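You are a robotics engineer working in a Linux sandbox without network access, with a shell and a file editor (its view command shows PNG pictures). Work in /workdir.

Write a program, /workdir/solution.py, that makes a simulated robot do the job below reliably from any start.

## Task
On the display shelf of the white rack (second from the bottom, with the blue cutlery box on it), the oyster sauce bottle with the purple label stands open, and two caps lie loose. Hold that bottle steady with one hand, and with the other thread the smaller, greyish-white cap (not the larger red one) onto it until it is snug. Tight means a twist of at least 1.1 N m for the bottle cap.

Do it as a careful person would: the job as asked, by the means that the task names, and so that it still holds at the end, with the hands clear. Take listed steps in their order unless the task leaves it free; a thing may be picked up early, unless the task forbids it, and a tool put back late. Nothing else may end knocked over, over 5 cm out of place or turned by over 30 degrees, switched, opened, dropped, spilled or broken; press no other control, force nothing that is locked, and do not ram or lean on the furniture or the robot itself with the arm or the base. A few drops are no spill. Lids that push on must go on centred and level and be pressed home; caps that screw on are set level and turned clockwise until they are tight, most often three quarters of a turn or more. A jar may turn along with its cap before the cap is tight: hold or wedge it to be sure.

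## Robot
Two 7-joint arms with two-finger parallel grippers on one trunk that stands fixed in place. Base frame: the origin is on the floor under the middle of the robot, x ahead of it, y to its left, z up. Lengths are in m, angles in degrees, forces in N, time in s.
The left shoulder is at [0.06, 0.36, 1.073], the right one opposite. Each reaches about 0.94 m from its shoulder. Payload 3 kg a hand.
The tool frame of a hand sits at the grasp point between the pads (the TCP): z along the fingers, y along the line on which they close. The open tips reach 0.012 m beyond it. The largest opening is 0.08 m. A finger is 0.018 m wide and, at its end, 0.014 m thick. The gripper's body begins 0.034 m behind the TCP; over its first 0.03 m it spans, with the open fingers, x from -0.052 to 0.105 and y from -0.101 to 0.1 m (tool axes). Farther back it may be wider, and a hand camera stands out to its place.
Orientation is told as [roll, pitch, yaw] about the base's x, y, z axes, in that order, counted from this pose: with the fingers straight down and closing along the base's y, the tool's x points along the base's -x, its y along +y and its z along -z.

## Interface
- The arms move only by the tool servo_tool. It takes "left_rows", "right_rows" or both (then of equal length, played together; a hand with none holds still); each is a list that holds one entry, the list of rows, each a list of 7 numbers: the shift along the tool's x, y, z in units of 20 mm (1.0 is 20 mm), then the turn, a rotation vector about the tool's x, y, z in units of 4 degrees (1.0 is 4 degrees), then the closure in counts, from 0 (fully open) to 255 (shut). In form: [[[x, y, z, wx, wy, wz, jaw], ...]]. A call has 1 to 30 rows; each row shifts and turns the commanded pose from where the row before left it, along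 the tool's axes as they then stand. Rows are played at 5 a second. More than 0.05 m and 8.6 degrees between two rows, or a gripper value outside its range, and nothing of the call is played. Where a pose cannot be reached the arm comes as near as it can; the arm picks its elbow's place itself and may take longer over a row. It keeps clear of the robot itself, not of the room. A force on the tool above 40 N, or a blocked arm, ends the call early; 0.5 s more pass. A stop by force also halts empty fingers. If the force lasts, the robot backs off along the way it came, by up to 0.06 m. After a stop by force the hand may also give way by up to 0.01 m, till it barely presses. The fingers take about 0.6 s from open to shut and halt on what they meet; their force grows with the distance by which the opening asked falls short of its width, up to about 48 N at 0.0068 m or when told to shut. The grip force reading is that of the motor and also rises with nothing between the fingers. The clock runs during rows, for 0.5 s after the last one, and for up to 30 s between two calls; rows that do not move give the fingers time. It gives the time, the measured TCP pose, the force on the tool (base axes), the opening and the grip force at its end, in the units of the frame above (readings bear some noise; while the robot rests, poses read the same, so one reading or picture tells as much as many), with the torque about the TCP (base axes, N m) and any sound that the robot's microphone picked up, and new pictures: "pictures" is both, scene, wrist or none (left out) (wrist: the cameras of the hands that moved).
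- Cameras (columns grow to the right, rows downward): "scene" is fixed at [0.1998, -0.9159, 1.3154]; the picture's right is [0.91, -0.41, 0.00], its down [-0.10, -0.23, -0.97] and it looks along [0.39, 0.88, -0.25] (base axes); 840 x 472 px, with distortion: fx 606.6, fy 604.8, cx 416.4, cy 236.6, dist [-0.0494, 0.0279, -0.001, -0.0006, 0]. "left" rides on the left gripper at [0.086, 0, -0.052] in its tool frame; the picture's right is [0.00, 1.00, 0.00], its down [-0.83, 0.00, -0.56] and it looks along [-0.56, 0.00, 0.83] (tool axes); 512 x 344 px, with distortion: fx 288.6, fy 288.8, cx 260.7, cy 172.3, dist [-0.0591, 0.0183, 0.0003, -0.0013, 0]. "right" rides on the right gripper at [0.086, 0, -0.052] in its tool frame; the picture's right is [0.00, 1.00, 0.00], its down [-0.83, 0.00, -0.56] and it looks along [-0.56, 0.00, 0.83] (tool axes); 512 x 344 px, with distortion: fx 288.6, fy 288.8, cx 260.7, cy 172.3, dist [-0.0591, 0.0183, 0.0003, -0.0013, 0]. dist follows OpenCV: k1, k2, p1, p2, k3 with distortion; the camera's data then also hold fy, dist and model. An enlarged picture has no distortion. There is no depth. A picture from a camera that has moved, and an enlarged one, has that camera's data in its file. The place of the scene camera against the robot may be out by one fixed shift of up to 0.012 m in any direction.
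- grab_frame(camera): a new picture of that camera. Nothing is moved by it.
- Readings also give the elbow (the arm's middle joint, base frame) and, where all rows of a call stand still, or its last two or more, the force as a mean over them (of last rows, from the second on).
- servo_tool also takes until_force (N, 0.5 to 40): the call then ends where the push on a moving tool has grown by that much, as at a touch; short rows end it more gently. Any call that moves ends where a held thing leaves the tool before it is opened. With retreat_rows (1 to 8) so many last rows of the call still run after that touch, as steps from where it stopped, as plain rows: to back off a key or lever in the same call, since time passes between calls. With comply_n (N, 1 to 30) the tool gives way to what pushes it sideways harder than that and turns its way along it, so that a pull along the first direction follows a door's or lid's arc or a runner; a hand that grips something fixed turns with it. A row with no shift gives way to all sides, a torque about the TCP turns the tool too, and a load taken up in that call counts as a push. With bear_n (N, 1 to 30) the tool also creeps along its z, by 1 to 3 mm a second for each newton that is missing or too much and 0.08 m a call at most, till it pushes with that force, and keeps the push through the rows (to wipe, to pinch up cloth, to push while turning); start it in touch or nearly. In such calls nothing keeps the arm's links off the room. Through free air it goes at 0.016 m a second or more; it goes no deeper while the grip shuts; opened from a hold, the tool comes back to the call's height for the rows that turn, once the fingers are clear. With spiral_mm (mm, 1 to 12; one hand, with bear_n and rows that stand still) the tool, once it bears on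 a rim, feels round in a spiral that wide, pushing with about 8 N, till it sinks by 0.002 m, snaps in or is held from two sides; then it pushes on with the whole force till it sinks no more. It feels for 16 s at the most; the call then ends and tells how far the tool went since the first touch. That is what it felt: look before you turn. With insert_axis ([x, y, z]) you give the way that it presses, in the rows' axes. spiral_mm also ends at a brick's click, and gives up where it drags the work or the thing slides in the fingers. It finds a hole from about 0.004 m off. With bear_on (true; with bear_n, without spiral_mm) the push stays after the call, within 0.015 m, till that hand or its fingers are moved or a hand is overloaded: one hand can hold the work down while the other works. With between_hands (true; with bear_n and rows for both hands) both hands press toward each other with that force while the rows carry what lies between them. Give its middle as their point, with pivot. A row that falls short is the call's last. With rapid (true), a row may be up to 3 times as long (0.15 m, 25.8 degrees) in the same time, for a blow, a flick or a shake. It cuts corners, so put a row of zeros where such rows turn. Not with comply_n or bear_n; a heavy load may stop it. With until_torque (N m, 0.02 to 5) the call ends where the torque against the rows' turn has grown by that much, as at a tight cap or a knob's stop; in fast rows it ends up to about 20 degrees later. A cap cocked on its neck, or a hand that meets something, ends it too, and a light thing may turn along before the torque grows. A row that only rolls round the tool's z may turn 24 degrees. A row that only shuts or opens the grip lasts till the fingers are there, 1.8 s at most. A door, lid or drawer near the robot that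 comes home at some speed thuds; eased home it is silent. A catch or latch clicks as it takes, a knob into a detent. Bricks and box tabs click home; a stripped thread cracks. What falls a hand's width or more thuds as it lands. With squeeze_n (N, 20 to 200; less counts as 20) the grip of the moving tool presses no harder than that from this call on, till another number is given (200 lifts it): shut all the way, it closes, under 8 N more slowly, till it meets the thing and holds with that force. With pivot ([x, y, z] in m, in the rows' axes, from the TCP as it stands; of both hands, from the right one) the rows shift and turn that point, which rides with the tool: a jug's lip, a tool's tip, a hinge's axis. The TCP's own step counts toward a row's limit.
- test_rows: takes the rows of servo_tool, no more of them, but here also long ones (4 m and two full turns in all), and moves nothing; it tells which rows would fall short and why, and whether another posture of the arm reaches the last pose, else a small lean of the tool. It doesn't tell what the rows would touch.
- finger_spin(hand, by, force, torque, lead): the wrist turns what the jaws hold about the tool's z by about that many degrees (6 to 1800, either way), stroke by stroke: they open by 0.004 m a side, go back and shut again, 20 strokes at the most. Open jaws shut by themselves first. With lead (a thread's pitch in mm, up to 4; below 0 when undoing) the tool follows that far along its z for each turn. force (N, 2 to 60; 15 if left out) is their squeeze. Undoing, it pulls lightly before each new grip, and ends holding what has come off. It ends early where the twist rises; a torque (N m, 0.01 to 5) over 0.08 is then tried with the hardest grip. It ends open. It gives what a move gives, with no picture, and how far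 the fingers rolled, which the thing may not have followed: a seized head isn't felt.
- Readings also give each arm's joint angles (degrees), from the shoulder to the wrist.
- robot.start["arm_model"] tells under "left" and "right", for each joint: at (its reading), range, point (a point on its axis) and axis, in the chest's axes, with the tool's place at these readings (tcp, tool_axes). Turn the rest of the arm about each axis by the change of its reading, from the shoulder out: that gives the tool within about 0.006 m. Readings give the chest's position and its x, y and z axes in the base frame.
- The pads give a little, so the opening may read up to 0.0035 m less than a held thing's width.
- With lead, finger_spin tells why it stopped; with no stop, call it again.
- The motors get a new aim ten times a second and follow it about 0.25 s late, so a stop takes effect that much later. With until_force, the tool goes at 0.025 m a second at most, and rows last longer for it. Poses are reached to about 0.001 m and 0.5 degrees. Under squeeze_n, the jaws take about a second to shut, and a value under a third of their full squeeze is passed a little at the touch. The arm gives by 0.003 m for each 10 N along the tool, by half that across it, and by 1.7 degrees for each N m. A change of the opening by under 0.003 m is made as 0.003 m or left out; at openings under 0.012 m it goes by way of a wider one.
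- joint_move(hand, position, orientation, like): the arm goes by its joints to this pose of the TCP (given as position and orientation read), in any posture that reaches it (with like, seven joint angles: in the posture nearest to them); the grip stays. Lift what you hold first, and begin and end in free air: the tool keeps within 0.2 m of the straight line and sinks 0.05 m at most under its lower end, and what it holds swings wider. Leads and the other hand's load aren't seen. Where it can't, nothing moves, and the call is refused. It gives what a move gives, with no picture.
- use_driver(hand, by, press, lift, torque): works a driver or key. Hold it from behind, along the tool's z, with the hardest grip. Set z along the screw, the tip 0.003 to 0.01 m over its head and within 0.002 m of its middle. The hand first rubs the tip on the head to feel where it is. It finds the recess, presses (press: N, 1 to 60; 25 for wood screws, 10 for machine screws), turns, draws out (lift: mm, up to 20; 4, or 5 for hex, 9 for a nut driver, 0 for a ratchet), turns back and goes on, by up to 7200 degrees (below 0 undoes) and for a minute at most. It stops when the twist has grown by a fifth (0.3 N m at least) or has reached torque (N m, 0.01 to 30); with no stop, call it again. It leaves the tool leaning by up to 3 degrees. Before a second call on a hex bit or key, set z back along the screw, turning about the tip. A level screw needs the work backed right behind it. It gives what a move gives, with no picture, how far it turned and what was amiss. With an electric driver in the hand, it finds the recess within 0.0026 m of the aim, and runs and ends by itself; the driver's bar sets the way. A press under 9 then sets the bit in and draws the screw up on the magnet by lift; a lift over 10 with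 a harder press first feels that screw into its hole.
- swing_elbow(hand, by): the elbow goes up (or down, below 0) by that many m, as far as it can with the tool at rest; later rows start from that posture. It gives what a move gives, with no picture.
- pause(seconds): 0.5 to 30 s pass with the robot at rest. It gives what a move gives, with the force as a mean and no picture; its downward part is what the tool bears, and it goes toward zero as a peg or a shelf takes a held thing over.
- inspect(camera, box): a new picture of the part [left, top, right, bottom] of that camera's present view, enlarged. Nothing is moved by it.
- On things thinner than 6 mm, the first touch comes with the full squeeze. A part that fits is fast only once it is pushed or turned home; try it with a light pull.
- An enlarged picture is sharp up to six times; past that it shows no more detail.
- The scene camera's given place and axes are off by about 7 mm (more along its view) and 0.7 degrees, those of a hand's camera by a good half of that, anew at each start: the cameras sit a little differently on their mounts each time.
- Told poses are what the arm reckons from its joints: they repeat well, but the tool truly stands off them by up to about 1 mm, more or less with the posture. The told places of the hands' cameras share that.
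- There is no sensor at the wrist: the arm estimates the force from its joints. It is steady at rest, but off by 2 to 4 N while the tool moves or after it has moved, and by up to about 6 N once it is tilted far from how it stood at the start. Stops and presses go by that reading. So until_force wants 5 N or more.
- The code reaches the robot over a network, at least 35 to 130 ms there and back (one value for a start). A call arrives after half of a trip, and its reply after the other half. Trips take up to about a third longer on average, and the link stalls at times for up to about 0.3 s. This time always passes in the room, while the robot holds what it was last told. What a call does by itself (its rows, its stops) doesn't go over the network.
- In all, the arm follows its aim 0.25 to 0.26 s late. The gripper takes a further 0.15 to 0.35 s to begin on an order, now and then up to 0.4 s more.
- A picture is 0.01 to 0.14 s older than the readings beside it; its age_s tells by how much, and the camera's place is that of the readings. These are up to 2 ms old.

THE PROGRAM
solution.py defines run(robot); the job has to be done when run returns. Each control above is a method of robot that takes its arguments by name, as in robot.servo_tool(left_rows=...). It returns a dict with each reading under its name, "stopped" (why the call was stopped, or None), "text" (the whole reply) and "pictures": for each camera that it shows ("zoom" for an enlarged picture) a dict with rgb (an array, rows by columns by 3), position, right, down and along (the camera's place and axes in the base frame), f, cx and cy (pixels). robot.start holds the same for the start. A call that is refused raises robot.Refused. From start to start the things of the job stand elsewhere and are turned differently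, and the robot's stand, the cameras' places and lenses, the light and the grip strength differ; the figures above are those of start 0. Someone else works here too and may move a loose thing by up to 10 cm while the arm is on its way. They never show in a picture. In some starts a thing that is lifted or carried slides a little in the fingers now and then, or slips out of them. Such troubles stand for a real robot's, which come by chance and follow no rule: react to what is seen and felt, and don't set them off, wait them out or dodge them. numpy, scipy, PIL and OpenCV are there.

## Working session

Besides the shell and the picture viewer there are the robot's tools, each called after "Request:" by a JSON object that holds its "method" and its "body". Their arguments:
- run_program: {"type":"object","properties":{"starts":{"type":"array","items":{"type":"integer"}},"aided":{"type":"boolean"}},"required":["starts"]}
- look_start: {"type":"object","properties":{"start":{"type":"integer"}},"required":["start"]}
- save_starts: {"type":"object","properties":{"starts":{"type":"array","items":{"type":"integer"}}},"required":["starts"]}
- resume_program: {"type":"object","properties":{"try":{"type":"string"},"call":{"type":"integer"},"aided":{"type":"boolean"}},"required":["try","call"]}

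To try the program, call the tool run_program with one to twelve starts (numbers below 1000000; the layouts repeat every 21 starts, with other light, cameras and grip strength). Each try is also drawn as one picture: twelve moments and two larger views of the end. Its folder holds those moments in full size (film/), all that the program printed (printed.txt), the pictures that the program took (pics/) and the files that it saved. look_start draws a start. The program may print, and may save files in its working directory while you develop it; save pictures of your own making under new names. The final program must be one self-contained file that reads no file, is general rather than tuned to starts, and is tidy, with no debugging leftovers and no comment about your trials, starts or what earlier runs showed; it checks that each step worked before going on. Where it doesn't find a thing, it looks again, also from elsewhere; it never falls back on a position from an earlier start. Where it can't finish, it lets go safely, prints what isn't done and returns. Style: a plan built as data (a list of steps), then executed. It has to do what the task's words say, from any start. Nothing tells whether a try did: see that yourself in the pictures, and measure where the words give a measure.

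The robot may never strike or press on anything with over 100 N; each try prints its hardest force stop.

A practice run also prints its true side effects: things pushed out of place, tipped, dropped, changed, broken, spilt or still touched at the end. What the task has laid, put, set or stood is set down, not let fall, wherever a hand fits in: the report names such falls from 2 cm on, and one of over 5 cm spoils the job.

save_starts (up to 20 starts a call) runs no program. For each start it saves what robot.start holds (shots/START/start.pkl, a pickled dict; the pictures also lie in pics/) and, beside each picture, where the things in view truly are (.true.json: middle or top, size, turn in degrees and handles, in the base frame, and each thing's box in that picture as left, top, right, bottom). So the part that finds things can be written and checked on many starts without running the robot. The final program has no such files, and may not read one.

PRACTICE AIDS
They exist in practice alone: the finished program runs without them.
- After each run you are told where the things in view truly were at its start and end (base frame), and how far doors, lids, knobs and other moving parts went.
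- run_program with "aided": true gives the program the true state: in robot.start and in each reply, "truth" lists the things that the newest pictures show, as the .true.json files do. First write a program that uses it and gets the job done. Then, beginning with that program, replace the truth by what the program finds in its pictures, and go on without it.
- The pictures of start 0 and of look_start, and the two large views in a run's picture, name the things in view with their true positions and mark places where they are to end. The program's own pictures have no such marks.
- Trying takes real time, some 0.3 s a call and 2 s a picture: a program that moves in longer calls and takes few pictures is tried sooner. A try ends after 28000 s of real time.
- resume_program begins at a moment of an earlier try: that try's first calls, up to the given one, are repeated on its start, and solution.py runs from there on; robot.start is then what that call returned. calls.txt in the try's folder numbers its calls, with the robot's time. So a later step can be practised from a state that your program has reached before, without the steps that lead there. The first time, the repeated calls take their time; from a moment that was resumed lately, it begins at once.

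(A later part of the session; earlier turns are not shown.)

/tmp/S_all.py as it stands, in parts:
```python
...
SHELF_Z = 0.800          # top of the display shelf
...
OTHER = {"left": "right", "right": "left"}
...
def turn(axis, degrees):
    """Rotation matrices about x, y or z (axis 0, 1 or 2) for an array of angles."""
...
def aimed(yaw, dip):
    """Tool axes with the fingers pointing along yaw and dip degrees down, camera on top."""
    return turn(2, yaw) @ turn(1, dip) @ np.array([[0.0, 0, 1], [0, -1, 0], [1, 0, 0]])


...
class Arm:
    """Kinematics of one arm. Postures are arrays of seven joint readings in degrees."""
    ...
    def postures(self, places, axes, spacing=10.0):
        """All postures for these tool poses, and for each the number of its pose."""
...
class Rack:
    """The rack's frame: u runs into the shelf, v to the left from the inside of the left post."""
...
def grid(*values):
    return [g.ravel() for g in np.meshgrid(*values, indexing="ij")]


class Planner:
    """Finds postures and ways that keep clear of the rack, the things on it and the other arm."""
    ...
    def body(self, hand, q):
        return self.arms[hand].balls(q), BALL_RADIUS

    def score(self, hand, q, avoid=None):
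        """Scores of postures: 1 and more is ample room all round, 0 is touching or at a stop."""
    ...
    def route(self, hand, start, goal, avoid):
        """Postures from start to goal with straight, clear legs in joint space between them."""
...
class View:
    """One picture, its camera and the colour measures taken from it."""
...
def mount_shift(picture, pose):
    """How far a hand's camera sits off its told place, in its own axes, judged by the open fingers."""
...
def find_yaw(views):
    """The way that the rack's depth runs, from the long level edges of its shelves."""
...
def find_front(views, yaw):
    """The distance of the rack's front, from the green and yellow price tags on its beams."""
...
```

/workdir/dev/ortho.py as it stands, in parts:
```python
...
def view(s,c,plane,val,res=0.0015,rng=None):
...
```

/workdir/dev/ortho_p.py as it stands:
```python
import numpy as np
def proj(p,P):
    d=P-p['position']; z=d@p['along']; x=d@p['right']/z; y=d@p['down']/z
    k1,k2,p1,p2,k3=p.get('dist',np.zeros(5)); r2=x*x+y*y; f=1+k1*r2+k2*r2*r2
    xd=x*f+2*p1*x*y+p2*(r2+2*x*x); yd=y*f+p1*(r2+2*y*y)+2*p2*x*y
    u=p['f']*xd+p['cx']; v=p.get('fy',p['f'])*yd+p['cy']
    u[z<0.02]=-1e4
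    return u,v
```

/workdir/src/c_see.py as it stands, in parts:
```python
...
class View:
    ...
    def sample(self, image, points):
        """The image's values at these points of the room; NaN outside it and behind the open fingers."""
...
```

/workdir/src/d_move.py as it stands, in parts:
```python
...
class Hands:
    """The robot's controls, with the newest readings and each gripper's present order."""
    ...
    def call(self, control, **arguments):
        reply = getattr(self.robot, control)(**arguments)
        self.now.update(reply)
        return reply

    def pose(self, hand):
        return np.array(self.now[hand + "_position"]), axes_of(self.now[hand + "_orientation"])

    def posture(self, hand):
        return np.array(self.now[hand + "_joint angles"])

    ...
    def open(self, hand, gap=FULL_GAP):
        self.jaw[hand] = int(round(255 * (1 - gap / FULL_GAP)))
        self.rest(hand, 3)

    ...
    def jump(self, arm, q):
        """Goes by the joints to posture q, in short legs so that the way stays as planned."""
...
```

```bash
cd /workdir; cat src/c_see.py src/d_move.py; cat dev/mk.sh dev/exp_common.py dev/load.py dev/known.py dev/tsee.py
```

```text
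# ---------------------------------------------------------------- seeing
PAD_CORNER = np.array([0.0115, 0.048, -0.007])   # where an open finger's dark pad meets its white body
PAD_LENGTH = 0.014
TAG_HEIGHTS = (0.77, 1.217)    # heights at which the beams carry green price tags
POST_WIDTH = 0.04


def blurred(image, sigma):
    return cv2.GaussianBlur(image, (0, 0), sigma)


def mean_seen(values, axis=-1, least=0.5):
    """The mean of the values that are not NaN; NaN where fewer than that share is left."""
    seen = np.isfinite(values)
    count = seen.sum(axis)
    total = np.where(seen, values, 0).sum(axis)
    return np.where(count >= max(1, least * values.shape[axis]), total / np.maximum(count, 1), np.nan)


def climb(score, guess, reach, rounds, count=9):
    """Searches ever finer grids round guess for the best score; gives that place and its score."""
    best, reach = np.array(guess, float), np.array(reach, float)
    for _ in range(rounds):
        tries = best + np.stack(grid(*[np.linspace(-r, r, count) for r in reach]), -1)
        scores = np.nan_to_num(score(tries), nan=-1e9)
        best, reach, count = tries[scores.argmax()], reach * 2.6 / (count - 1), 7
    return best, scores.max()


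class View:
    """One picture, its camera and the colour measures taken from it."""

    def __init__(self, picture, shift=(0, 0, 0), fingers=True):
        self.axes = np.stack([picture[k] for k in ("right", "down", "along")], -1)
        self.place = np.array(picture["position"]) + self.axes @ shift
        self.focus = np.array([picture["f"], picture.get("fy", picture["f"])])
        self.centre = np.array([picture["cx"], picture["cy"]])
        self.dist = np.array(picture.get("dist", np.zeros(5)), float)
        self.fingers = fingers
        self.rgb = picture["rgb"].astype(np.float32)
        red, green, blue = np.moveaxis(blurred(self.rgb, 0.8), -1, 0)
        light = (red + green + blue) / 3 + 12
        self.light = np.log(light)
        self.magenta = (red + blue) / 2 - green
        self.purple = (np.minimum(red, blue) - green) / light
        self.tagged = (green > 0.9 * red) & (green - np.minimum(red, blue) > 0.33 * light) & (green > 1.1 * blue) & (green > 45)

    def pixels(self, points):
        x, y, z = np.moveaxis((points - self.place) @ self.axes, -1, 0)
        z = np.where(z > np.maximum(0.02, 0.6 * np.hypot(x, y)), z, np.nan)
        x, y = x / z, y / z
        k1, k2, p1, p2, _ = self.dist
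        r2 = x * x + y * y
        bulge = 1 + k1 * r2 + k2 * r2 * r2
        return self.centre + self.focus * np.stack([x * bulge + 2 * p1 * x * y + p2 * (r2 + 2 * x * x),
                                                    y * bulge + 2 * p2 * x * y + p1 * (r2 + 2 * y * y)], -1)

    def rays(self, pixels):
        flat = (np.asarray(pixels, float) - self.centre) / self.focus
        flat = cv2.undistortPoints(flat.reshape(-1, 1, 2), np.eye(3), self.dist)[:, 0]
        return np.column_stack([flat, np.ones(len(flat))]) @ self.axes.T

    def at(self, image, pixels):
        column, row = np.moveaxis(np.nan_to_num(pixels, nan=-9), -1, 0)
        return ndimage.map_coordinates(image, [row, column], order=1, cval=np.nan)

    def sample(self, image, points):
        """The image's values at these points of the room; NaN outside it and behind the open fingers."""
        pixels = self.pixels(points)
        values = self.at(image, pixels)
        if self.fingers:
            across, down = np.moveaxis((pixels - self.centre) / self.focus, -1, 0)
            values[(down > 0.24) & (np.abs(across) > 0.3) & (np.abs(across) < 0.45 + 1.1 * down)] = np.nan
        return values


def mount_shift(picture, pose):
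    """How far a hand's camera sits off its told place, in its own axes, judged by the open fingers."""
    view = View(picture)
    edges = ([(t * UP, Y) for t in np.linspace(0.002, PAD_LENGTH - 0.002, 12)]
             + [(-t * X, Y) for t in np.linspace(0.002, 0.012, 10)]
             + [(PAD_LENGTH * UP + t * Y, -np.sign(t) * UP) for t in (-0.003, -0.002, -0.001, 0.001, 0.0015, 0.002)])
    points, lighter = np.array([np.array([PAD_CORNER + p, way]) * [1, side, 1]
                                for p, way in edges for side in (1, -1)]).swapaxes(0, 1) @ pose[1].T

    def contrast(tries, width):
        moved = pose[0] + points - (tries @ view.axes.T)[:, None]
        light, dark = [view.at(view.light, view.pixels(moved + w * lighter)) for w in (width, -width)]
        return np.nan_to_num(np.minimum(light - dark, 1.0), nan=0.4).mean(-1)

    shift, _ = climb(lambda tries: contrast(tries, 0.0015), [0, 0, 0], [0.01, 0.01, 0.017], 2, 21)
    shift, score = climb(lambda tries: contrast(tries, 0.0004), shift, [0.0015, 0.004, 0.004], 4, 13)
    return shift, score


def find_yaw(views):
    """The way that the rack's depth runs, from the long level edges of its shelves."""
    x, y = np.meshgrid(np.arange(0.1, 1.3, 0.003), np.arange(-1.0, 1.0, 0.003), indexing="ij")
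    yaws = np.arange(-75, 75, 0.25)
    lined = np.zeros(len(yaws))
    for view in views:
        slope = np.stack(np.gradient(view.sample(view.light, np.stack([x, y, SHELF_Z + 0 * x], -1))), -1)
        steep = np.linalg.norm(np.nan_to_num(slope), axis=-1) > 0.03
        places, ways = np.column_stack([x[steep], y[steep]]), unit(slope[steep])
        for i, normal in enumerate(heading_of(yaws)[:, :2]):
            lined[i] += (np.bincount((places @ normal / 0.003 + 600).astype(int), (ways @ normal) ** 5) ** 2).sum()
    return yaws[ndimage.gaussian_filter1d(lined, 1.5).argmax()]


def find_front(views, yaw):
    """The distance of the rack's front, from the green and yellow price tags on its beams."""
    fronts = np.arange(0.25, 1.2, 0.002)[:, None]
    votes = np.zeros(len(fronts))
    for view in views:
        patches, _ = ndimage.label(ndimage.maximum_filter(view.tagged, 7))
        cut = np.concatenate([patches[0], patches[-1], patches[:, 0], patches[:, -1]])
        pixels = np.argwhere(view.tagged & ~np.isin(patches, cut))[:, ::-1]
        if len(pixels) > 20:
            rays = view.rays(pixels[::len(pixels) // 400 + 1])
            gap, ahead = fronts - heading_of(yaw) @ view.place, rays @ heading_of(yaw)
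            length = np.hypot(ahead, rays[:, 2])
            for z in TAG_HEIGHTS:
                miss = (gap * rays[:, 2] - (z - view.place[2]) * ahead) / length
                near = np.exp(-(miss / (0.008 + 0.016 * ahead / length)) ** 2)
                votes += np.where((gap > 0.05) & (ahead > 0), near, 0).mean(-1)
    return fronts[votes.argmax(), 0], votes.max()


def find_left_post(views, yaw, front):
    """How far to the left the bay ends, from the slots in the two front posts."""
    z, v = np.meshgrid(np.arange(0.6, 1.3, 0.0025), np.arange(-1.4, 1.4, 0.0025), indexing="ij")
    spots = np.stack([front + 0 * v, v, z], -1) @ turn(2, yaw).T
    slotted = 0
    for view in views:
        face = view.sample(view.light, spots)
        plain = np.nan_to_num(face).astype(np.float32)
        slots = np.minimum(*[cv2.morphologyEx(plain, cv2.MORPH_BLACKHAT, np.ones(size)) for size in ((17, 1), (1, 5))])
        slots = np.where(np.isfinite(face), np.minimum(slots, 0.15), np.nan)
        slots = mean_seen(slots.reshape(-1, 20, slots.shape[1]), 1, 0.9)
        seen = np.isfinite(slots)
        slots = np.where(seen, ndimage.uniform_filter1d(np.nan_to_num(slots), 12), 9)
        lower = np.take_along_axis(np.sort(slots, 0), seen.sum(0)[None] // 3, 0)[0]
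        slotted = slotted + np.where(seen.sum(0) >= 4, lower, 0)
    both = slotted + np.interp(v[0] - BAY_WIDTH - POST_WIDTH, v[0], slotted)
    middle = v[0] - (BAY_WIDTH + POST_WIDTH) / 2
    both = np.where(np.abs(middle) < 0.6, both, 0)
    return v[0, both.argmax()] - POST_WIDTH / 2, both.max(), np.sort(both[np.abs(v[0] - v[0, both.argmax()]) > 0.05])[-1]


# ---------------------------------------------------------------- driving the robot
class Hands:
    """The robot's controls, with the newest readings and each gripper's present order."""

    def __init__(self, robot):
        self.robot = robot
        self.now = dict(robot.start)
        self.jaw = {"left": 0, "right": 0}

    def call(self, control, **arguments):
        reply = getattr(self.robot, control)(**arguments)
        self.now.update(reply)
        return reply

    def pose(self, hand):
        return np.array(self.now[hand + "_position"]), axes_of(self.now[hand + "_orientation"])

    def posture(self, hand):
        return np.array(self.now[hand + "_joint angles"])

    def gap(self, hand):
        return self.now[hand + "_finger_gap"]

    def force(self, hand):
        return np.array(self.now[hand + "_contact_force"])

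    def play(self, hand, rows, **options):
        rows = [[float(value) for value in row] + [self.jaw[hand]] for row in rows]
        return self.call("servo_tool", **{hand + "_rows": [rows]}, **options)

    def move(self, hand, poses, step=0.02, swing=5.0, **options):
        """Moves the tool through poses in straight legs; tells why it was stopped, if it was."""
        trail = [self.pose(hand)]
        trail += sweep(trail + list(poses), step, swing)
        rows = [np.concatenate([r0.T @ (p1 - p0) / 0.02, np.degrees(rotvec(r0.T @ r1)) / 4])
                for (p0, r0), (p1, r1) in zip(trail, trail[1:])]
        for first in range(0, len(rows), 30):
            stopped = self.play(hand, rows[first:first + 30], **options)["stopped"]
            if stopped:
                return stopped
        return None

    def rest(self, hand, rows=2, **options):
        return self.play(hand, np.zeros((rows, 6)), **options)

    def open(self, hand, gap=FULL_GAP):
        self.jaw[hand] = int(round(255 * (1 - gap / FULL_GAP)))
        self.rest(hand, 3)

    def shut(self, hand, squeeze=200):
        self.jaw[hand] = 255
        self.rest(hand, 5, squeeze_n=squeeze)
        return self.gap(hand)

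    def jump(self, arm, q):
        """Goes by the joints to posture q, in short legs so that the way stays as planned."""
        start = self.posture(arm.hand)
        count = int(np.abs(q - start).max() / 50) + 1
        for k in range(1, count + 1):
            like = start + (q - start) * k / count
            place, axes = arm.tool(like)
            reply = self.call("joint_move", hand=arm.hand, position=place.tolist(),
                              orientation=orientation_of(axes), like=like.tolist())
            if reply["stopped"]:
                return reply["stopped"]
        return None
#!/bin/bash
# usage: mk.sh expfile
cd /workdir; cat src/[a-d]_*.py dev/exp_common.py dev/$1 > solution.py

# ======== dev only
import json, pickle, sys
sys.path.insert(0,'/workdir/dev')
np.set_printoptions(suppress=True,linewidth=200,precision=4)
LAY={'0': {'yaw': 0.0, 'front': 0.7470000000000001, 'capv': 0.030000000000000027, 'bottle': [0.799, 0.056], 'cap': [0.8700000000000001, 0.030000000000000027]}, '1': {'yaw': 0.0, 'front': 0.5470000000000002, 'capv': 0.030000000000000027, 'bottle': [0.801, 0.036], 'cap': [0.6700000000000002, 0.030000000000000027]}, '2': {'yaw': -45, 'front': 0.6470000000000001, 'capv': 0.08000000000000002, 'bottle': [0.456, -0.51], 'cap': [0.6010407640085655, -0.4879036790187178]}, '3': {'yaw': 0.0, 'front': 0.6970000000000001, 'capv': -0.12, 'bottle': [0.896, -0.035], 'cap': [0.8200000000000001, -0.12]}, '4': {'yaw': 0.0, 'front': 0.5970000000000001, 'capv': 0.030000000000000027, 'bottle': [0.696, -0.163], 'cap': [0.7200000000000001, 0.030000000000000027]}, '5': {'yaw': 0.0, 'front': 0.6470000000000001, 'capv': -0.07, 'bottle': [0.859, -0.056], 'cap': [0.7700000000000001, -0.07]}, '6': {'yaw': 0.0, 'front': 0.447, 'capv': 0.13, 'bottle': [0.516, 0.001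], 'cap': [0.5700000000000001, 0.13]}, '7': {'yaw': 0.0, 'front': 0.6970000000000001, 'capv': -0.12, 'bottle': [0.784, -0.048], 'cap': [0.8200000000000001, -0.12]}, '8': {'yaw': 0.0, 'front': 0.5970000000000001, 'capv': 0.08000000000000002, 'bottle': [0.954, 0.135], 'cap': [0.7200000000000001, 0.08000000000000002]}, '9': {'yaw': -45, 'front': 0.6470000000000001, 'capv': 0.23000000000000004, 'bottle': [0.868, -0.533], 'cap': [0.7071067811865477, -0.38183766184073564]}, '11': {'yaw': 0.0, 'front': 0.6970000000000001, 'capv': -0.020000000000000018, 'bottle': [0.858, 0.086], 'cap': [0.8200000000000001, -0.020000000000000018]}, '12': {'yaw': 0.0, 'front': 0.49700000000000005, 'capv': -0.020000000000000018, 'bottle': [0.779, 0.097], 'cap': [0.6200000000000001, -0.020000000000000018]}, '13': {'yaw': -45, 'front': 0.6970000000000001, 'capv': 0.030000000000000027, 'bottle': [0.632, -0.472], 'cap': [0.6010407640085654, -0.5586143571373725]}, '14': {'yaw': 0, 'front': 0.447, 'capv': 0.13, 'bottle': [0.819, -0.136]}, '15': {'yaw': 0.0, 'front': 0.447, 'capv': -0.07, 'bottle': [0.792, -0.066], 'cap': [0.5700000000000001, -0.07]}, '16': {'yaw': 0.0, 'front': 0.5470000000000002, 'capv': -0.07, 'bottle': [0.802, -0.007], 'cap': [0.6700000000000002, -0.07]}, '17': {'yaw': 0.0, 'front': 0.5470000000000002, 'capv': 0.030000000000000027, 'bottle': [0.571, -0.085], 'cap': [0.6700000000000002, 0.030000000000000027]}, '18': {'yaw': 0.0, 'front': 0.49700000000000005, 'capv': 0.18000000000000002, 'bottle': [0.872, -0.081], 'cap': [0.6200000000000001, 0.18000000000000002]}, '19': {'yaw': 0.0, 'front': 0.5470000000000002, 'capv': -0.07, 'bottle': [0.934, -0.132], 'cap': [0.6700000000000002, -0.07]}, '20': {'yaw': 0.0, 'front': 0.6970000000000001, 'capv': -0.020000000000000018, 'bottle': [0.738, -0.029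], 'cap': [0.8200000000000001, -0.020000000000000018]}, '10': {'yaw': 0, 'front': 0.497, 'capv': 0.03, 'bottle': [0.819, 0.035]}}
def known_rack(S,l):
    rack=S.Rack(l['yaw'],l['front'],l['capv']+0.285)
    c=rack.cells(); u,v,z=c[...,0],c[...,1]+0.285,c[...,2]
    t=(np.abs(u-.189)<.145)&(np.abs(v-.246)<.058)&(z<.878)
    a,b=np.array([.29,-.095]),np.array([.185,-.3]); p=np.stack([u,v],-1); s=np.clip((p-a)@(b-a)/((b-a)@(b-a)),0,1)
    t|=(np.linalg.norm(p-a-s[...,None]*(b-a),axis=-1)<.035)&(z<.868)
    for x,y,r,h in [(.153,-.406,.032,.1),(.161,-.479,.037,.147),(.164,-.545,.03,.11),(.26,-.7,.055,.23),(.073,-.28,.03,.022)]:
        t|=(np.hypot(u-x,v-y)<r)&(z<.8+h)
    rack.fill(t); return rack
def layout(S,s):
    l=LAY[str(s%21)]; rack=known_rack(S,l)
    return rack,np.array(l['bottle']+[.8]),rack.world([.123,-.285,.8])

class _S: pass
S=_S(); S.Rack=Rack
def find_layout(st):
    b=[t for t in st['truth'] if t['name']=='oyster sauce bottle' and t['centre'][2]<1][0]['centre']
    return min(LAY,key=lambda s:np.hypot(*(np.array(LAY[s].get('bottle',[9,9]))-b[:2])))
def truth(H,name):
    t=[t for t in H.now.get('truth',[]) if t['name']==name and t['centre'][2]<1.2]
    return t[0] if t else None
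def tr(H,tag):
    b,c=truth(H,'oyster sauce bottle'),truth(H,'bottle cap')
    print('  [%s] t=%.0f'%(tag,H.now['clock']),'bottle',b and (b['centre'],b['yaw'],b['tilt']),'cap',c and (c['centre'],c['yaw'],c['tilt']))
class Dev:
    def __init__(s,robot,lay=None):
        s.robot=robot; s.H=Hands(robot); s.arms={h:Arm(h,robot.start) for h in OTHER}
        s.rack,s.foot,s.cap=layout(S,lay if lay is not None else int(find_layout(robot.start))); s.P=Planner(s.arms,s.rack)
        for h in OTHER:
            if s.H.gap(h)<.07 and s.H.now[h+'_grip_force']>5: s.H.jaw[h]=255
    def show(s,tag,h,q=None):
        H=s.H; print(tag,H.pose(h)[0],H.now[h+'_orientation'],'gap',H.gap(h),'grip',H.now[h+'_grip_force'],'F',H.force(h),'T',H.now[h+'_torque'],H.now['stopped'],'' if q is None else 'qdev %.1f'%np.abs(H.posture(h)-q).max())
    def transit(s,h,q,extra=None):
        H=s.H; avoid=s.P.body(OTHER[h],H.posture(OTHER[h]))
        if extra: avoid=joined(avoid,extra)
        for v in s.P.route(h,H.posture(h),q,avoid)[1:]:
            r=H.jump(s.arms[h],v)
            if r: print('STOP',r)
        s.show('transit',h,q)
    def pic(s,cam,tag):
        s.H.call('grab_frame',camera=cam); tr(s.H,tag)
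    def zoom(s,cam,p,size):
        H=s.H; f=H.call('grab_frame',camera=cam)['pictures'][cam]; d=p-f['position']; z=d@f['along']
        u,v=f['cx']+f['f']*d@f['right']/z,f['cy']+f['f']*d@f['down']/z; r=size*f['f']/z; h,w=f['rgb'].shape[:2]
        try: H.call('inspect',camera=cam,box=[int(max(0,u-r)),int(max(0,v-r)),int(min(w,u+r)),int(min(h,v+r))])
        except s.robot.Refused as e: print(e)
    def text(s):
        print('   >>',' | '.join(l for l in s.H.now['text'].split('\n') if not l.startswith(('left_','right_','chest','clock'))))
    def line(s,tag,A,B):
        H=s.H; b,c=truth(H,'oyster sauce bottle'),truth(H,'bottle cap')
        print('%-6s'%tag,H.pose(A)[0],'o',H.now[A+'_orientation'],'gap',H.gap(A),'F',H.force(A),'Tz %.2f / %.2f'%(H.now[A+'_torque'][2],H.now[B+'_torque'][2]),'Bz %.4f'%H.pose(B)[0][2],'| b',b and (b['centre'],b['yaw'],b['tilt']),'c',c and (c['centre'],c['yaw'],c['tilt']))
    def sound(s):
        for l in s.H.now['text'].split('\n'):
            if not l.startswith(('left_','right_','chest','clock','left joints','right joints')): print('   >>',l[:150])
import glob,types,sys
def load(parts='abcdef'):
    S=types.ModuleType('S'); src=''.join(open(f).read() for f in sorted(glob.glob('/workdir/src/[a-z]_*.py')) if f.split('/')[-1][0] in parts)
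    open('/tmp/S_all.py','w').write(src); exec(compile(src,'/tmp/S_all.py','exec'),S.__dict__); return S
import json, pickle, numpy as np
LAY=json.load(open('/workdir/dev/layouts.json'))
LAY['14'].update(capv=0.13,bottle=[0.819,-0.136]); LAY['10'].update(bottle=[0.819,0.035])
def known_rack(S,l):
    rack=S.Rack(l['yaw'],l['front'],l['capv']+0.285)
    c=rack.cells(); u,v,z=c[...,0],c[...,1]+0.285,c[...,2]
    t=(np.abs(u-.189)<.145)&(np.abs(v-.246)<.058)&(z<.878)
    a,b=np.array([.29,-.095]),np.array([.185,-.3]); p=np.stack([u,v],-1); s=np.clip((p-a)@(b-a)/((b-a)@(b-a)),0,1)
    t|=(np.linalg.norm(p-a-s[...,None]*(b-a),axis=-1)<.035)&(z<.868)
    for x,y,r,h in [(.153,-.406,.032,.1),(.161,-.479,.037,.147),(.164,-.545,.03,.11),(.26,-.7,.055,.23),(.073,-.28,.03,.022)]:
        t|=(np.hypot(u-x,v-y)<r)&(z<.8+h)
    rack.fill(t); return rack
def layout(S,s):
    l=LAY[str(s%21)]; rack=known_rack(S,l)
    return rack,np.array(l['bottle']+[.8]),rack.world([.123,-.285,.8])
import time,sys,pickle,numpy as np
from load import load; from known import *
np.set_printoptions(suppress=True,linewidth=200,precision=1)
S=load('abc'); sh=[]
for s in (map(int,sys.argv[1:]) if len(sys.argv)>1 else range(21)):
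    st=pickle.load(open(f'../shots/{s}/start.pkl','rb')); t=time.time(); views=[]; o=''
    for h in S.OTHER:
        pose=np.array(st[h+'_position']),S.axes_of(st[h+'_orientation'])
        d,sc=S.mount_shift(st['pictures'][h],pose); sh.append(d); o+=' %s %.2f'%(d*1000,sc)
        views.append(S.View(st['pictures'][h],d))
    views.append(S.View(st['pictures']['scene'],fingers=False))
    yaw=S.find_yaw(views[:2]); front,n=S.find_front(views,yaw); l=LAY[str(s)]; left=S.find_left_post(views,yaw,front)
    print(s,o,'| yaw %.1f front %.3f n %.2f left %.3f (%.3f %.3f) %.1fs'%(yaw-l['yaw'],front-l['front'],n,left[0]-l['capv']-.285,left[1],left[2],time.time()-t))
print(np.mean(sh,0)*1000,np.std(sh,0)*1000)
```

```bash
cd /workdir; cat dev/exp3.py; cat dev/m.py; cat dev/ov.py | head -30; ls shots/0 shots/0/pics; cat shots/0/pics/000_left.true.json | head -c 2500
```

```text
def run(robot):
    D=Dev(robot,5); H=D.H; P=D.P; A,B='right','left'; bench=np.array([.45,.101,.839])
    cap=np.array([.736,-.053,.8]); holding=P.body(B,H.posture(B)); bb=bottle_balls(bench)
    p,r=H.pose(A); g=(cap*[1,1,0]+CAP_GRIP_Z*UP,r)
    H.move(A,[raised(g,.035)]); D.pic(A,'over'); H.move(A,[g],step=.01); H.shut(A,20); D.show('cap',A); D.pic(A,'cap shut')
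    H.move(A,[raised(g,.035),(np.array([.517,-.06,.85]),r),(np.array([.517,-.06,.93]),r)]); D.pic(A,'out')
    screw=P.screwing(A,bench,holding)
    D.transit(A,screw.q,bb); D.pic(A,'hover'); D.zoom(A,bench+.19*UP,.05); D.zoom('scene',bench+.19*UP,.07); D.pic(B,'B')
    p,r=H.pose(A); H.move(A,[(p-.025*UP,r)],step=.01); D.pic(A,'hover2'); D.zoom('scene',bench+.19*UP,.07);D.show('hover2',A)
import sys
from PIL import Image, ImageDraw
import numpy as np
def mont(files,out,cols=2,scale=1.0,gain=1.3):
    ims=[]
    for f in files:
        im=Image.open(f).convert('RGB')
        im=Image.fromarray(np.clip(np.asarray(im)*gain,0,255).astype('u1'))
        im=im.resize((int(im.width*scale),int(im.height*scale)),Image.LANCZOS); ImageDraw.Draw(im).text((3,3),f.split('/')[-1],fill=(255,255,0)); ims.append(im)
    w=max(i.width for i in ims); rows=[ims[i:i+cols] for i in range(0,len(ims),cols)]
    W=Image.new('RGB',(max(sum(i.width for i in r) for r in rows),sum(max(i.height for i in r) for r in rows))); y=0
    for r in rows:
        x=0
        for i in r: W.paste(i,(x,y)); x+=i.width
        y+=max(i.height for i in r)
    W.save(out)
if __name__=='__main__': mont(sys.argv[3:],'dev/m.png',int(sys.argv[1]),float(sys.argv[2]))
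import sys; sys.path.insert(0,'/workdir/dev')
from load import load; import pickle, numpy as np, cv2, json
from PIL import Image
from ortho_p import proj
def pic(path):
    p={k:(np.array(v) if isinstance(v,list) else v) for k,v in json.load(open(path[:-4]+'.json')).items()}; p['rgb']=np.array(Image.open(path).convert('RGB')); return p
def ov(S,arms,p,qs,k=1):
    im=np.clip(p['rgb']*1.2,0,255).astype('u1').copy(); im=cv2.resize(im,None,fx=k,fy=k)
    for h,q in qs.items():
        c=arms[h].balls(np.array(q)); u,v=proj(p,c); d=(c-p['position'])@p['along']
        for ui,vi,di,r,l in zip(u,v,d,S.BALL_RADIUS,S.BALL_LINK):
            if di>.12: cv2.circle(im,(int(k*ui),int(k*vi)),int(k*p['f']*r/di),[(255,255,255),(255,0,0),(0,255,0),(0,0,255),(255,255,0),(255,0,255),(0,255,255)][l],1)
    return im
if __name__=='__main__':
    S=load('ab'); st=pickle.load(open('/workdir/shots/5/start.pkl','rb')); arms={h:S.Arm(h,st) for h in S.OTHER}
    q={'right':[5.0, 36.4, 7.6, 101.9, 113.9, 65.2, 36.0]}
    a=ov(S,arms,pic('/workdir/runs/007_start5/pics/019_scene.png'),q,1.5); b=ov(S,arms,pic('/workdir/runs/007_start5/pics/021_left.png'),q,2.46)
    w=min(a.shape[1],b.shape[1]); Image.fromarray(np.vstack([a[:,:w],b[:,:w]])).save('/workdir/dev/m.png')
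shots/0:
pics
start.pkl

shots/0/pics:
000_left.json
000_left.png
000_left.true.json
000_right.json
000_right.png
000_right.true.json
000_scene.json
000_scene.png
000_scene.true.json
{"time_s": 0.0, "things": [{"name": "oyster sauce bottle", "centre": [0.799, 0.056, 0.89], "size": [0.056, 0.054, 0.181], "yaw": 28.0, "tilt": 0, "foot_top_z": [0.8, 0.981], "box": [102, 237, 166, 350]}, {"name": "magnetic price tag", "centre": [0.747, -0.154, 1.215], "size": [0.097, 0.04, 0.002], "yaw": -90.0, "tilt": 90, "foot_top_z": [1.194, 1.236]}, {"name": "magnetic price tag", "centre": [0.747, -0.34, 1.215], "size": [0.097, 0.04, 0.002], "yaw": -90.0, "tilt": 90, "foot_top_z": [1.195, 1.235]}, {"name": "oyster sauce bottle", "centre": [0.833, -0.221, 1.326], "size": [0.056, 0.054, 0.181], "yaw": -89.0, "tilt": 0, "foot_top_z": [1.236, 1.417]}, {"name": "oyster sauce bottle", "centre": [0.836, -0.108, 1.326], "size": [0.056, 0.054, 0.181], "yaw": -100.0, "tilt": 0, "foot_top_z": [1.236, 1.417]}, {"name": "sugar jar", "centre": [0.838, -0.341, 1.283], "size": [0.06, 0.06, 0.094], "yaw": -88.0, "tilt": 0, "foot_top_z": [1.236, 1.329]}, {"name": "magnetic price tag", "centre": [0.747, -0.458, 1.215], "size": [0.097, 0.04, 0.002], "yaw": -90.0, "tilt": 90, "foot_top_z": [1.195, 1.235]}, {"name": "jar lid", "centre": [0.838, -0.341, 1.324], "size": [0.058, 0.058, 0.017], "yaw": -88.0, "tilt": 0, "foot_top_z": [1.316, 1.333]}, {"name": "bottle cap", "centre": [0.833, -0.221, 1.413], "size": [0.038, 0.038, 0.014], "yaw": -89.0, "tilt": 0, "foot_top_z": [1.406, 1.42]}, {"name": "bottle cap", "centre": [0.836, -0.108, 1.413], "size": [0.038, 0.038, 0.014], "yaw": -100.0, "tilt": 0, "foot_top_z": [1.406, 1.42]}, {"name": "rice vinegar bottle", "centre": [0.834, 0.01, 1.357], "size": [0.064, 0.064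, 0.243], "yaw": -77.0, "tilt": 0, "foot_top_z": [1.236, 1.479]}, {"name": "msg seasoning jar", "centre": [0.833, -0.458, 1.307], "size": [0.067, 0.067, 0.142], "yaw": -85.0, "tilt": 0, "foot_top_z": [1.236, 1.377]}, {"name": "oyster sauce bottle", "centre": [0.945, -0.104, 1.326], "size": [0.056, 0.054, 0.181], "yaw": -90.0, "tilt": 0, "foot_top_z": [1.236, 1.417]}, {"name": "sugar jar", "centre": [0.948, -0.338, 1.283], "size": [0.06, 0.06, 0.094], "yaw": -90.0, "tilt": 0, "foot_top_z": [1.236, 1.329]}, {"name": "jar lid", "centre": [0.833, -0.458, 1.368], "size": [0.07, 0.07, 0.025], "yaw": -85.0, "tilt": 0, "foot_top_z": [1.356, 1.381]}, {"name": "jar lid", "centre": [0.948, -0.338, 1.324], "size": [0.058, 0.058, 0.017], "yaw": -90.0, "tilt": 0, "foot_top_z": [1.316, 1.333]}]}
```

View /workdir/start0/pics/000_scene.png

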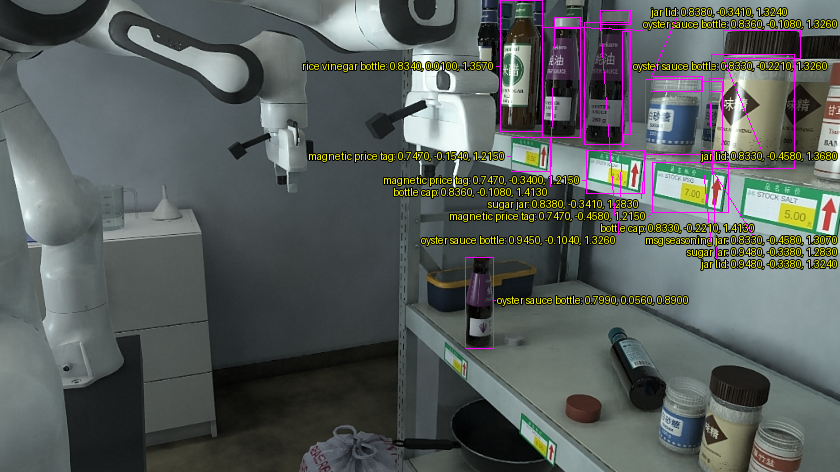

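```bash
cd /workdir; python3 - <<'E'
import re
s=open('src/c_see.py').read()
s=s.replace("""        slope = np.stack(np.gradient(view.sample(view.light, np.stack([x, y, SHELF_Z + 0 * x], -1))), -1)
        steep = np.linalg.norm(np.nan_to_num(slope), axis=-1) > 0.03
""","""        slope = np.stack(np.gradient(view.sample(view.light, np.stack([x, y, SHELF_Z + 0 * x], -1))), -1)
        steep = np.nan_to_num(np.linalg.norm(slope, axis=-1)) > 0.03
""")
open('src/c_see.py','w').write(s)
E
cd dev; python3 tsee.py
```

```text
0  [ 0.5  0.7 -4.6] 0.67 [ 1.5 -0.8 -4.1] 0.57 | yaw -0.2 front -0.003 n 1.95 left -0.003 (0.042 0.015) 2.0s
1  [0.2 3.2 4.6] 0.66 [0.9 0.9 0.9] 0.67 | yaw -0.2 front 0.001 n 2.36 left 0.005 (0.044 0.017) 1.9s
2  [ 1.5 -0.7 -6.9] 0.62 [-5.8 -0.7 -3. ] 0.59 | yaw 0.2 front -0.005 n 2.30 left 0.007 (0.052 0.025) 1.6s
3  [-1.6 -1.8 11.6] 0.66 [-1.6 -2.2  5.1] 0.71 | yaw 0.2 front 0.003 n 2.32 left -0.005 (0.067 0.021) 1.6s
4  [ 0.7  0.6 -3.4] 0.58 [ 3.  -0.8 -2.1] 0.68 | yaw 0.2 front -0.005 n 2.45 left 0.530 (0.037 0.015) 1.9s
5  [ 1.1 -0.7  0.8] 0.69 [-2.5 -1.9 -0.1] 0.55 | yaw 0.2 front 0.001 n 2.39 left -0.008 (0.057 0.013) 1.8s
6  [ 1.3 -3.2  4. ] 0.63 [-2.6 -3.2 -2.6] 0.67 | yaw -0.2 front -0.003 n 2.24 left -0.000 (0.046 0.021) 1.9s
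7  [-2.3 -1.5 -9.3] 0.63 [-2.9  2.1 -0.1] 0.62 | yaw -0.2 front -0.003 n 1.93 left 0.005 (0.048 0.016) 1.8s
8  [-5.4 -4.9  1.8] 0.65 [3.5 1.6 4.5] 0.65 | yaw 0.0 front -0.003 n 2.42 left -0.005 (0.031 0.023) 1.8s
9  [ 3.3 -0.1 -3. ] 0.70 [ 0.2  3.2 -0.2] 0.61 | yaw 0.2 front -0.005 n 2.15 left -0.010 (0.052 0.019) 1.7s
10  [-0.5  1.5 -6.8] 0.76 [ 5.3 -0.9  6.2] 0.76 | yaw -0.2 front -0.005 n 1.66 left -0.055 (0.047 0.019) 1.8s
11  [-3.1  0.2  3.9] 0.74 [1.2 0.4 6.9] 0.62 | yaw -0.2 front 0.001 n 2.26 left 0.022 (0.049 0.015) 1.8s
12  [-0.7  6.4  3.9] 0.67 [-2.6  1.1 -0.1] 0.73 | yaw 0.0 front -0.001 n 2.50 left 0.482 (0.029 0.024) 1.7s
13  [-0.2  1.2  1.8] 0.67 [-0.6 -0.2 -0.2] 0.73 | yaw 0.2 front -0.003 n 1.55 left -0.005 (0.054 0.012) 1.6s
14  [0.4 0.4 3.2] 0.75 [1.4 2.2 1.7] 0.66 | yaw 0.0 front -0.003 n 1.62 left -0.015 (0.065 0.018) 1.5s
15  [-2.8  1.9  7. ] 0.65 [-2.7  2.7 -3. ] 0.68 | yaw 0.2 front -0.007 n 2.59 left -0.010 (0.031 0.030) 1.7s
16  [1.2 2.6 3.6] 0.76 [-0.3 -0.1  0.6] 0.76 | yaw 0.2 front -0.003 n 2.46 left 0.005 (0.033 0.022) 1.7s
17  [ 1.2 -2.2 -4.9] 0.65 [ 2.7 -1.   5.2] 0.53 | yaw 0.2 front -0.001 n 2.29 left -0.005 (0.054 0.030) 1.5s
18  [-2.3  2.4 -3.7] 0.62 [-1.8  4.4  4.5] 0.75 | yaw -0.2 front -0.001 n 1.53 left -0.003 (0.027 0.015) 1.5s
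19  [  1.4  -4.3 -13.3] 0.56 [0.5 0.4 2.1] 0.66 | yaw 0.0 front -0.003 n 2.46 left 0.472 (0.022 0.019) 1.4s
20  [-2.5 -2.   4.1] 0.72 [ 0.1  1.1 -0.8] 0.68 | yaw 0.0 front -0.001 n 2.08 left 0.007 (0.065 0.024) 1.8s
[-0.3  0.2  0.4] [2.3 2.3 4.8]
```

```bash
cd /workdir; cat > dev/exp5.py <<'E'
def run(robot):
    H=Hands(robot); arms={h:Arm(h,robot.start) for h in OTHER}
    shifts={h:mount_shift(robot.start['pictures'][h],H.pose(h))[0] for h in OTHER}
    views=[View(robot.start['pictures'][h],shifts[h]) for h in OTHER]
    yaw=find_yaw(views); front,_=find_front(views+[View(robot.start['pictures']['scene'],fingers=False)],yaw)
    rack=Rack(yaw,front,5.0); P=Planner(arms,rack)
    out=dict(start={k:v for k,v in robot.start.items()},shots=[],yaw=yaw,front=front,shifts=shifts)
    for h,v,look in [('left',.42,1),('right',-.08,1),('right',-.25,1),('right',-.42,1),('left',.08,1),('left',.25,1),('left',.42,0)]:
        avoid=P.body(OTHER[h],H.posture(OTHER[h]))
        u,dv,dip=grid([-.10,-.14,-.18],[0,.04,.08,.12,.16],[72,66])
        dv=dv*np.sign(v if abs(v)<.3 else -v)
        places=np.stack([front+u,v+dv,1.2+0*u],-1)@rack.axes.T
        axes=aimed(yaw-45*(v+dv),dip)@turn(2,180)
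        q,which=arms[h].postures(places,axes)
        if not len(q): print(h,v,'none'); continue
        sc=P.score(h,q,avoid)
        rank=np.minimum(sc,1)-.003*np.abs(q-H.posture(h)).sum(-1)/2-2*np.abs(dv[which])+2*(u[which]+.1)-.01*(72-dip[which])
        rank=np.where(sc>.5,rank,-99)
        i=rank.argmax()
        if rank[i]<-50: print(h,v,'no room'); continue
        r=P.route(h,H.posture(h),q[i],avoid)
        print(h,v,'sc %.2f'%sc[i],u[which[i]],dv[which[i]],dip[which[i]],q[i].round(),r and len(r))
        if r is None: continue
        for w in r[1:]:
            s=H.jump(arms[h],w)
            if s: print('STOP',s)
        if look:
            rep=H.call('grab_frame',camera=h)
            out['shots'].append(dict(hand=h,picture=rep['pictures'][h],truth=rep.get('truth'),pose=H.pose(h),q={k:H.posture(k) for k in OTHER}))
    out['q']={k:H.posture(k) for k in OTHER}
    pickle.dump(out,open('survey.pkl','wb')); print('t',H.now['clock'])
E
dev/mk.sh exp5.py
```

```text
(no output)
```

Request:
{"method": "run_program", "body": {"starts": [21,23], "aided": true}}

```text
start 21: the program ran to its end; ended at 18 s after 15 calls; force stops 0; side effects: none; picture: runs/014_start21/film.png
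truly, at the start (base frame, m): oyster sauce bottle middle [0.799, 0.056, 0.89], turned 28.0 degrees; magnetic price tag middle [0.747, 0.25, 1.215], turned -90.0 degrees; magnetic price tag middle [0.747, 0.132, 1.215], turned -90.0 degrees; light soy sauce bottle middle [0.835, 0.246, 1.357], turned -77.0 degrees; magnetic price tag middle [0.747, -0.34, 1.215], turned -90.0 degrees; dark soy sauce bottle middle [0.838, 0.134, 1.357], turned -89.0 degrees; oyster sauce bottle middle [0.836, -0.108, 1.326], turned -100.0 degrees; rice vinegar bottle middle [0.834, 0.01, 1.357], turned -77.0 degrees; light soy sauce bottle middle [0.946, 0.253, 1.357], turned -93.0 degrees; magnetic price tag middle [0.747, -0.458, 1.215], turned -90.0 degrees; display cutlery box lid middle [0.936, 0.275, 0.868], turned to -0.0 degrees (shut 0.0, open 110.0); magnetic price tag middle [0.747, 0.052, 0.772], turned -90.0 degrees; cutlery box middle [0.936, 0.276, 0.831], turned -86.0 degrees
truly, at the end (base frame, m): oyster sauce bottle middle [0.799, 0.056, 0.89], turned 28.0 degrees; magnetic price tag middle [0.747, -0.458, 1.215], turned -90.0 degrees; magnetic price tag middle [0.747, -0.34, 1.215], turned -90.0 degrees; magnetic price tag middle [0.747, -0.576, 1.215], turned -90.0 degrees; magnetic price tag middle [0.747, 0.25, 1.215], turned -90.0 degrees; msg seasoning jar middle [0.833, -0.458, 1.307], turned -85.0 degrees; jar lid middle [0.838, -0.341, 1.324], turned -88.0 degrees; bamboo salt jar middle [0.833, -0.574, 1.29], turned -77.0 degrees; jar lid middle [0.833, -0.458, 1.368], turned -85.0 degrees; magnetic price tag middle [0.747, -0.154, 1.215], turned -90.0 degrees; jar lid middle [0.833, -0.574, 1.336], turned -77.0 degrees; magnetic price tag middle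 [0.747, 0.132, 1.215], turned -90.0 degrees; light soy sauce bottle middle [0.946, 0.253, 1.357], turned -93.0 degrees; jar lid middle [0.908, -0.449, 0.932], turned -104.0 degrees; spray bottle box middle [0.85, -0.72, 1.352], turned -87.0 degrees; jar lid middle [0.9, -0.376, 0.888], turned -92.0 degrees
truly, parts that move: display cutlery box lid turns from 0 (shut) to 110 (open) degrees: -0 at the start, -0 to -0 on the way, -0 at the end
left 0.42 sc 1.77 -0.1 -0.0 72 [ 43.  -9. -49. 111.   1.  58. -25.] 2
right -0.08 sc 1.75 -0.1 -0.0 72 [ 48.   6. -21.  97.  -5.  60.  25.] 2
right -0.25 sc 1.76 -0.1 -0.0 72 [ 67.  -8. -53. 110.  -8.  57.   5.] 2
right -0.42 sc 1.77 -0.1 0.0 72 [ 46.  -8. -51. 110.   1.  58. -25.] 2
left 0.08 sc 1.75 -0.1 0.0 72 [ 51.   6. -25.  98.  -5.  60.  25.] 2
left 0.25 sc 1.76 -0.1 0.0 72 [ 64.  -8. -50. 111.  -8.  57.   5.] 2
left 0.42 sc 1.77 -0.1 -0.0 72 [ 43.  -9. -49. 111.   1.  58. -25.] 2
t 18.0

start 23: the program ran to its end; ended at 15 s after 14 calls; force stops 0; side effects: none; picture: runs/014_start23/film.png
truly, at the start (base frame, m): oyster sauce bottle middle [0.456, -0.51, 0.89], turned -31.0 degrees; magnetic price tag middle [0.384, -0.531, 1.215], turned -135.0 degrees; magnetic price tag middle [0.67, -0.245, 1.215], turned -135.0 degrees; oyster sauce bottle middle [0.398, -0.639, 1.326], turned -134.0 degrees; magnetic price tag middle [0.169, -0.746, 1.215], turned -135.0 degrees; light soy sauce bottle middle [0.729, -0.31, 1.357], turned -122.0 degrees; jar lid middle [0.368, -0.65, 0.81], turned -135.0 degrees; dark soy sauce bottle middle [0.652, -0.391, 1.357], turned -134.0 degrees; magnetic price tag middle [0.329, -0.586, 0.762], turned -135.0 degrees; magnetic price tag middle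 [0.53, -0.385, 0.772], turned -135.0 degrees; bottle cap middle [0.601, -0.488, 0.807], turned -135.0 degrees; jar lid middle [0.335, -0.796, 0.888], turned -137.0 degrees
truly, at the end (base frame, m): oyster sauce bottle middle [0.456, -0.51, 0.89], turned -31.0 degrees; magnetic price tag middle [0.169, -0.746, 1.215], turned -135.0 degrees; magnetic price tag middle [0.086, -0.829, 1.215], turned -135.0 degrees; magnetic price tag middle [0.253, -0.663, 1.215], turned -135.0 degrees; magnetic price tag middle [0.67, -0.245, 1.215], turned -135.0 degrees; magnetic price tag middle [0.586, -0.329, 1.215], turned -135.0 degrees; oyster sauce bottle middle [0.398, -0.639, 1.326], turned -134.0 degrees; magnetic price tag middle [0.384, -0.531, 1.215], turned -135.0 degrees; light soy sauce bottle middle [0.813, -0.383, 1.357], turned -138.0 degrees; jar lid middle [0.289, -0.853, 0.932], turned -149.0 degrees; magnetic price tag middle [0.503, -0.412, 1.215], turned -135.0 degrees; jar lid middle [0.335, -0.796, 0.888], turned -137.0 degrees; oyster sauce bottle middle [0.48, -0.561, 1.326], turned -145.0 degrees; msg seasoning jar middle [0.289, -0.853, 0.871], turned -149.0 degrees; display carton flap middle [0.204, -1.073, 1.034], turned to -0.0 degrees (shut 0.0, open 170.0); bamboo salt jar middle [0.245, -0.902, 0.854], turned -149.0 degrees
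truly, parts that move: display carton flap turns from 0 (shut) to 170 (open) degrees: -0 at the start, -0 to -0 on the way, -0 at the end
left 0.42 sc 1.32 -0.1 -0.0 72 [ 18.  36.  26.  56.  -7.  75. -25.] 2
right -0.08 sc 1.57 -0.1 -0.0 72 [ -6. -62.  -3. 152. -13.  75.  35.] 2
right -0.25 sc 1.26 -0.1 -0.0 72 [-19. -75. -20. 154. -21.  82.   5.] 2
right -0.42 sc 1.26 -0.1 0.0 72 [-28. -70. -39. 143. -29.  83. -25.] 2
left 0.08 sc 1.21 -0.1 0.04 72 [ 44.  38.  26.  53. -20.  74.  15.] 2
left 0.25 sc 1.69 -0.1 0.0 72 [38. 30. 15. 64. -6. 69. -5.] 2
left 0.42 sc 1.32 -0.1 -0.0 72 [ 18.  36.  26.  56.  -7.  75. -25.] 2
t 14.9
```

```bash
cd /workdir; ls runs/014_start21 runs/014_start21/pics | head -40; python3 dev/m.py 3 1 runs/014_start21/pics/0*_{right,left}.png runs/014_start23/pics/0*_{right,left}.png
```

```text
runs/014_start21:
calls.txt
film
film.png
pics
printed.txt
solution.py
survey.pkl

runs/014_start21/pics:
000_left.json
000_left.png
000_right.json
000_right.png
000_scene.json
000_scene.png
003_left.json
003_left.png
006_right.json
006_right.png
008_right.json
008_right.png
010_right.json
010_right.png
014_left.json
014_left.png
016_left.json
016_left.png
```

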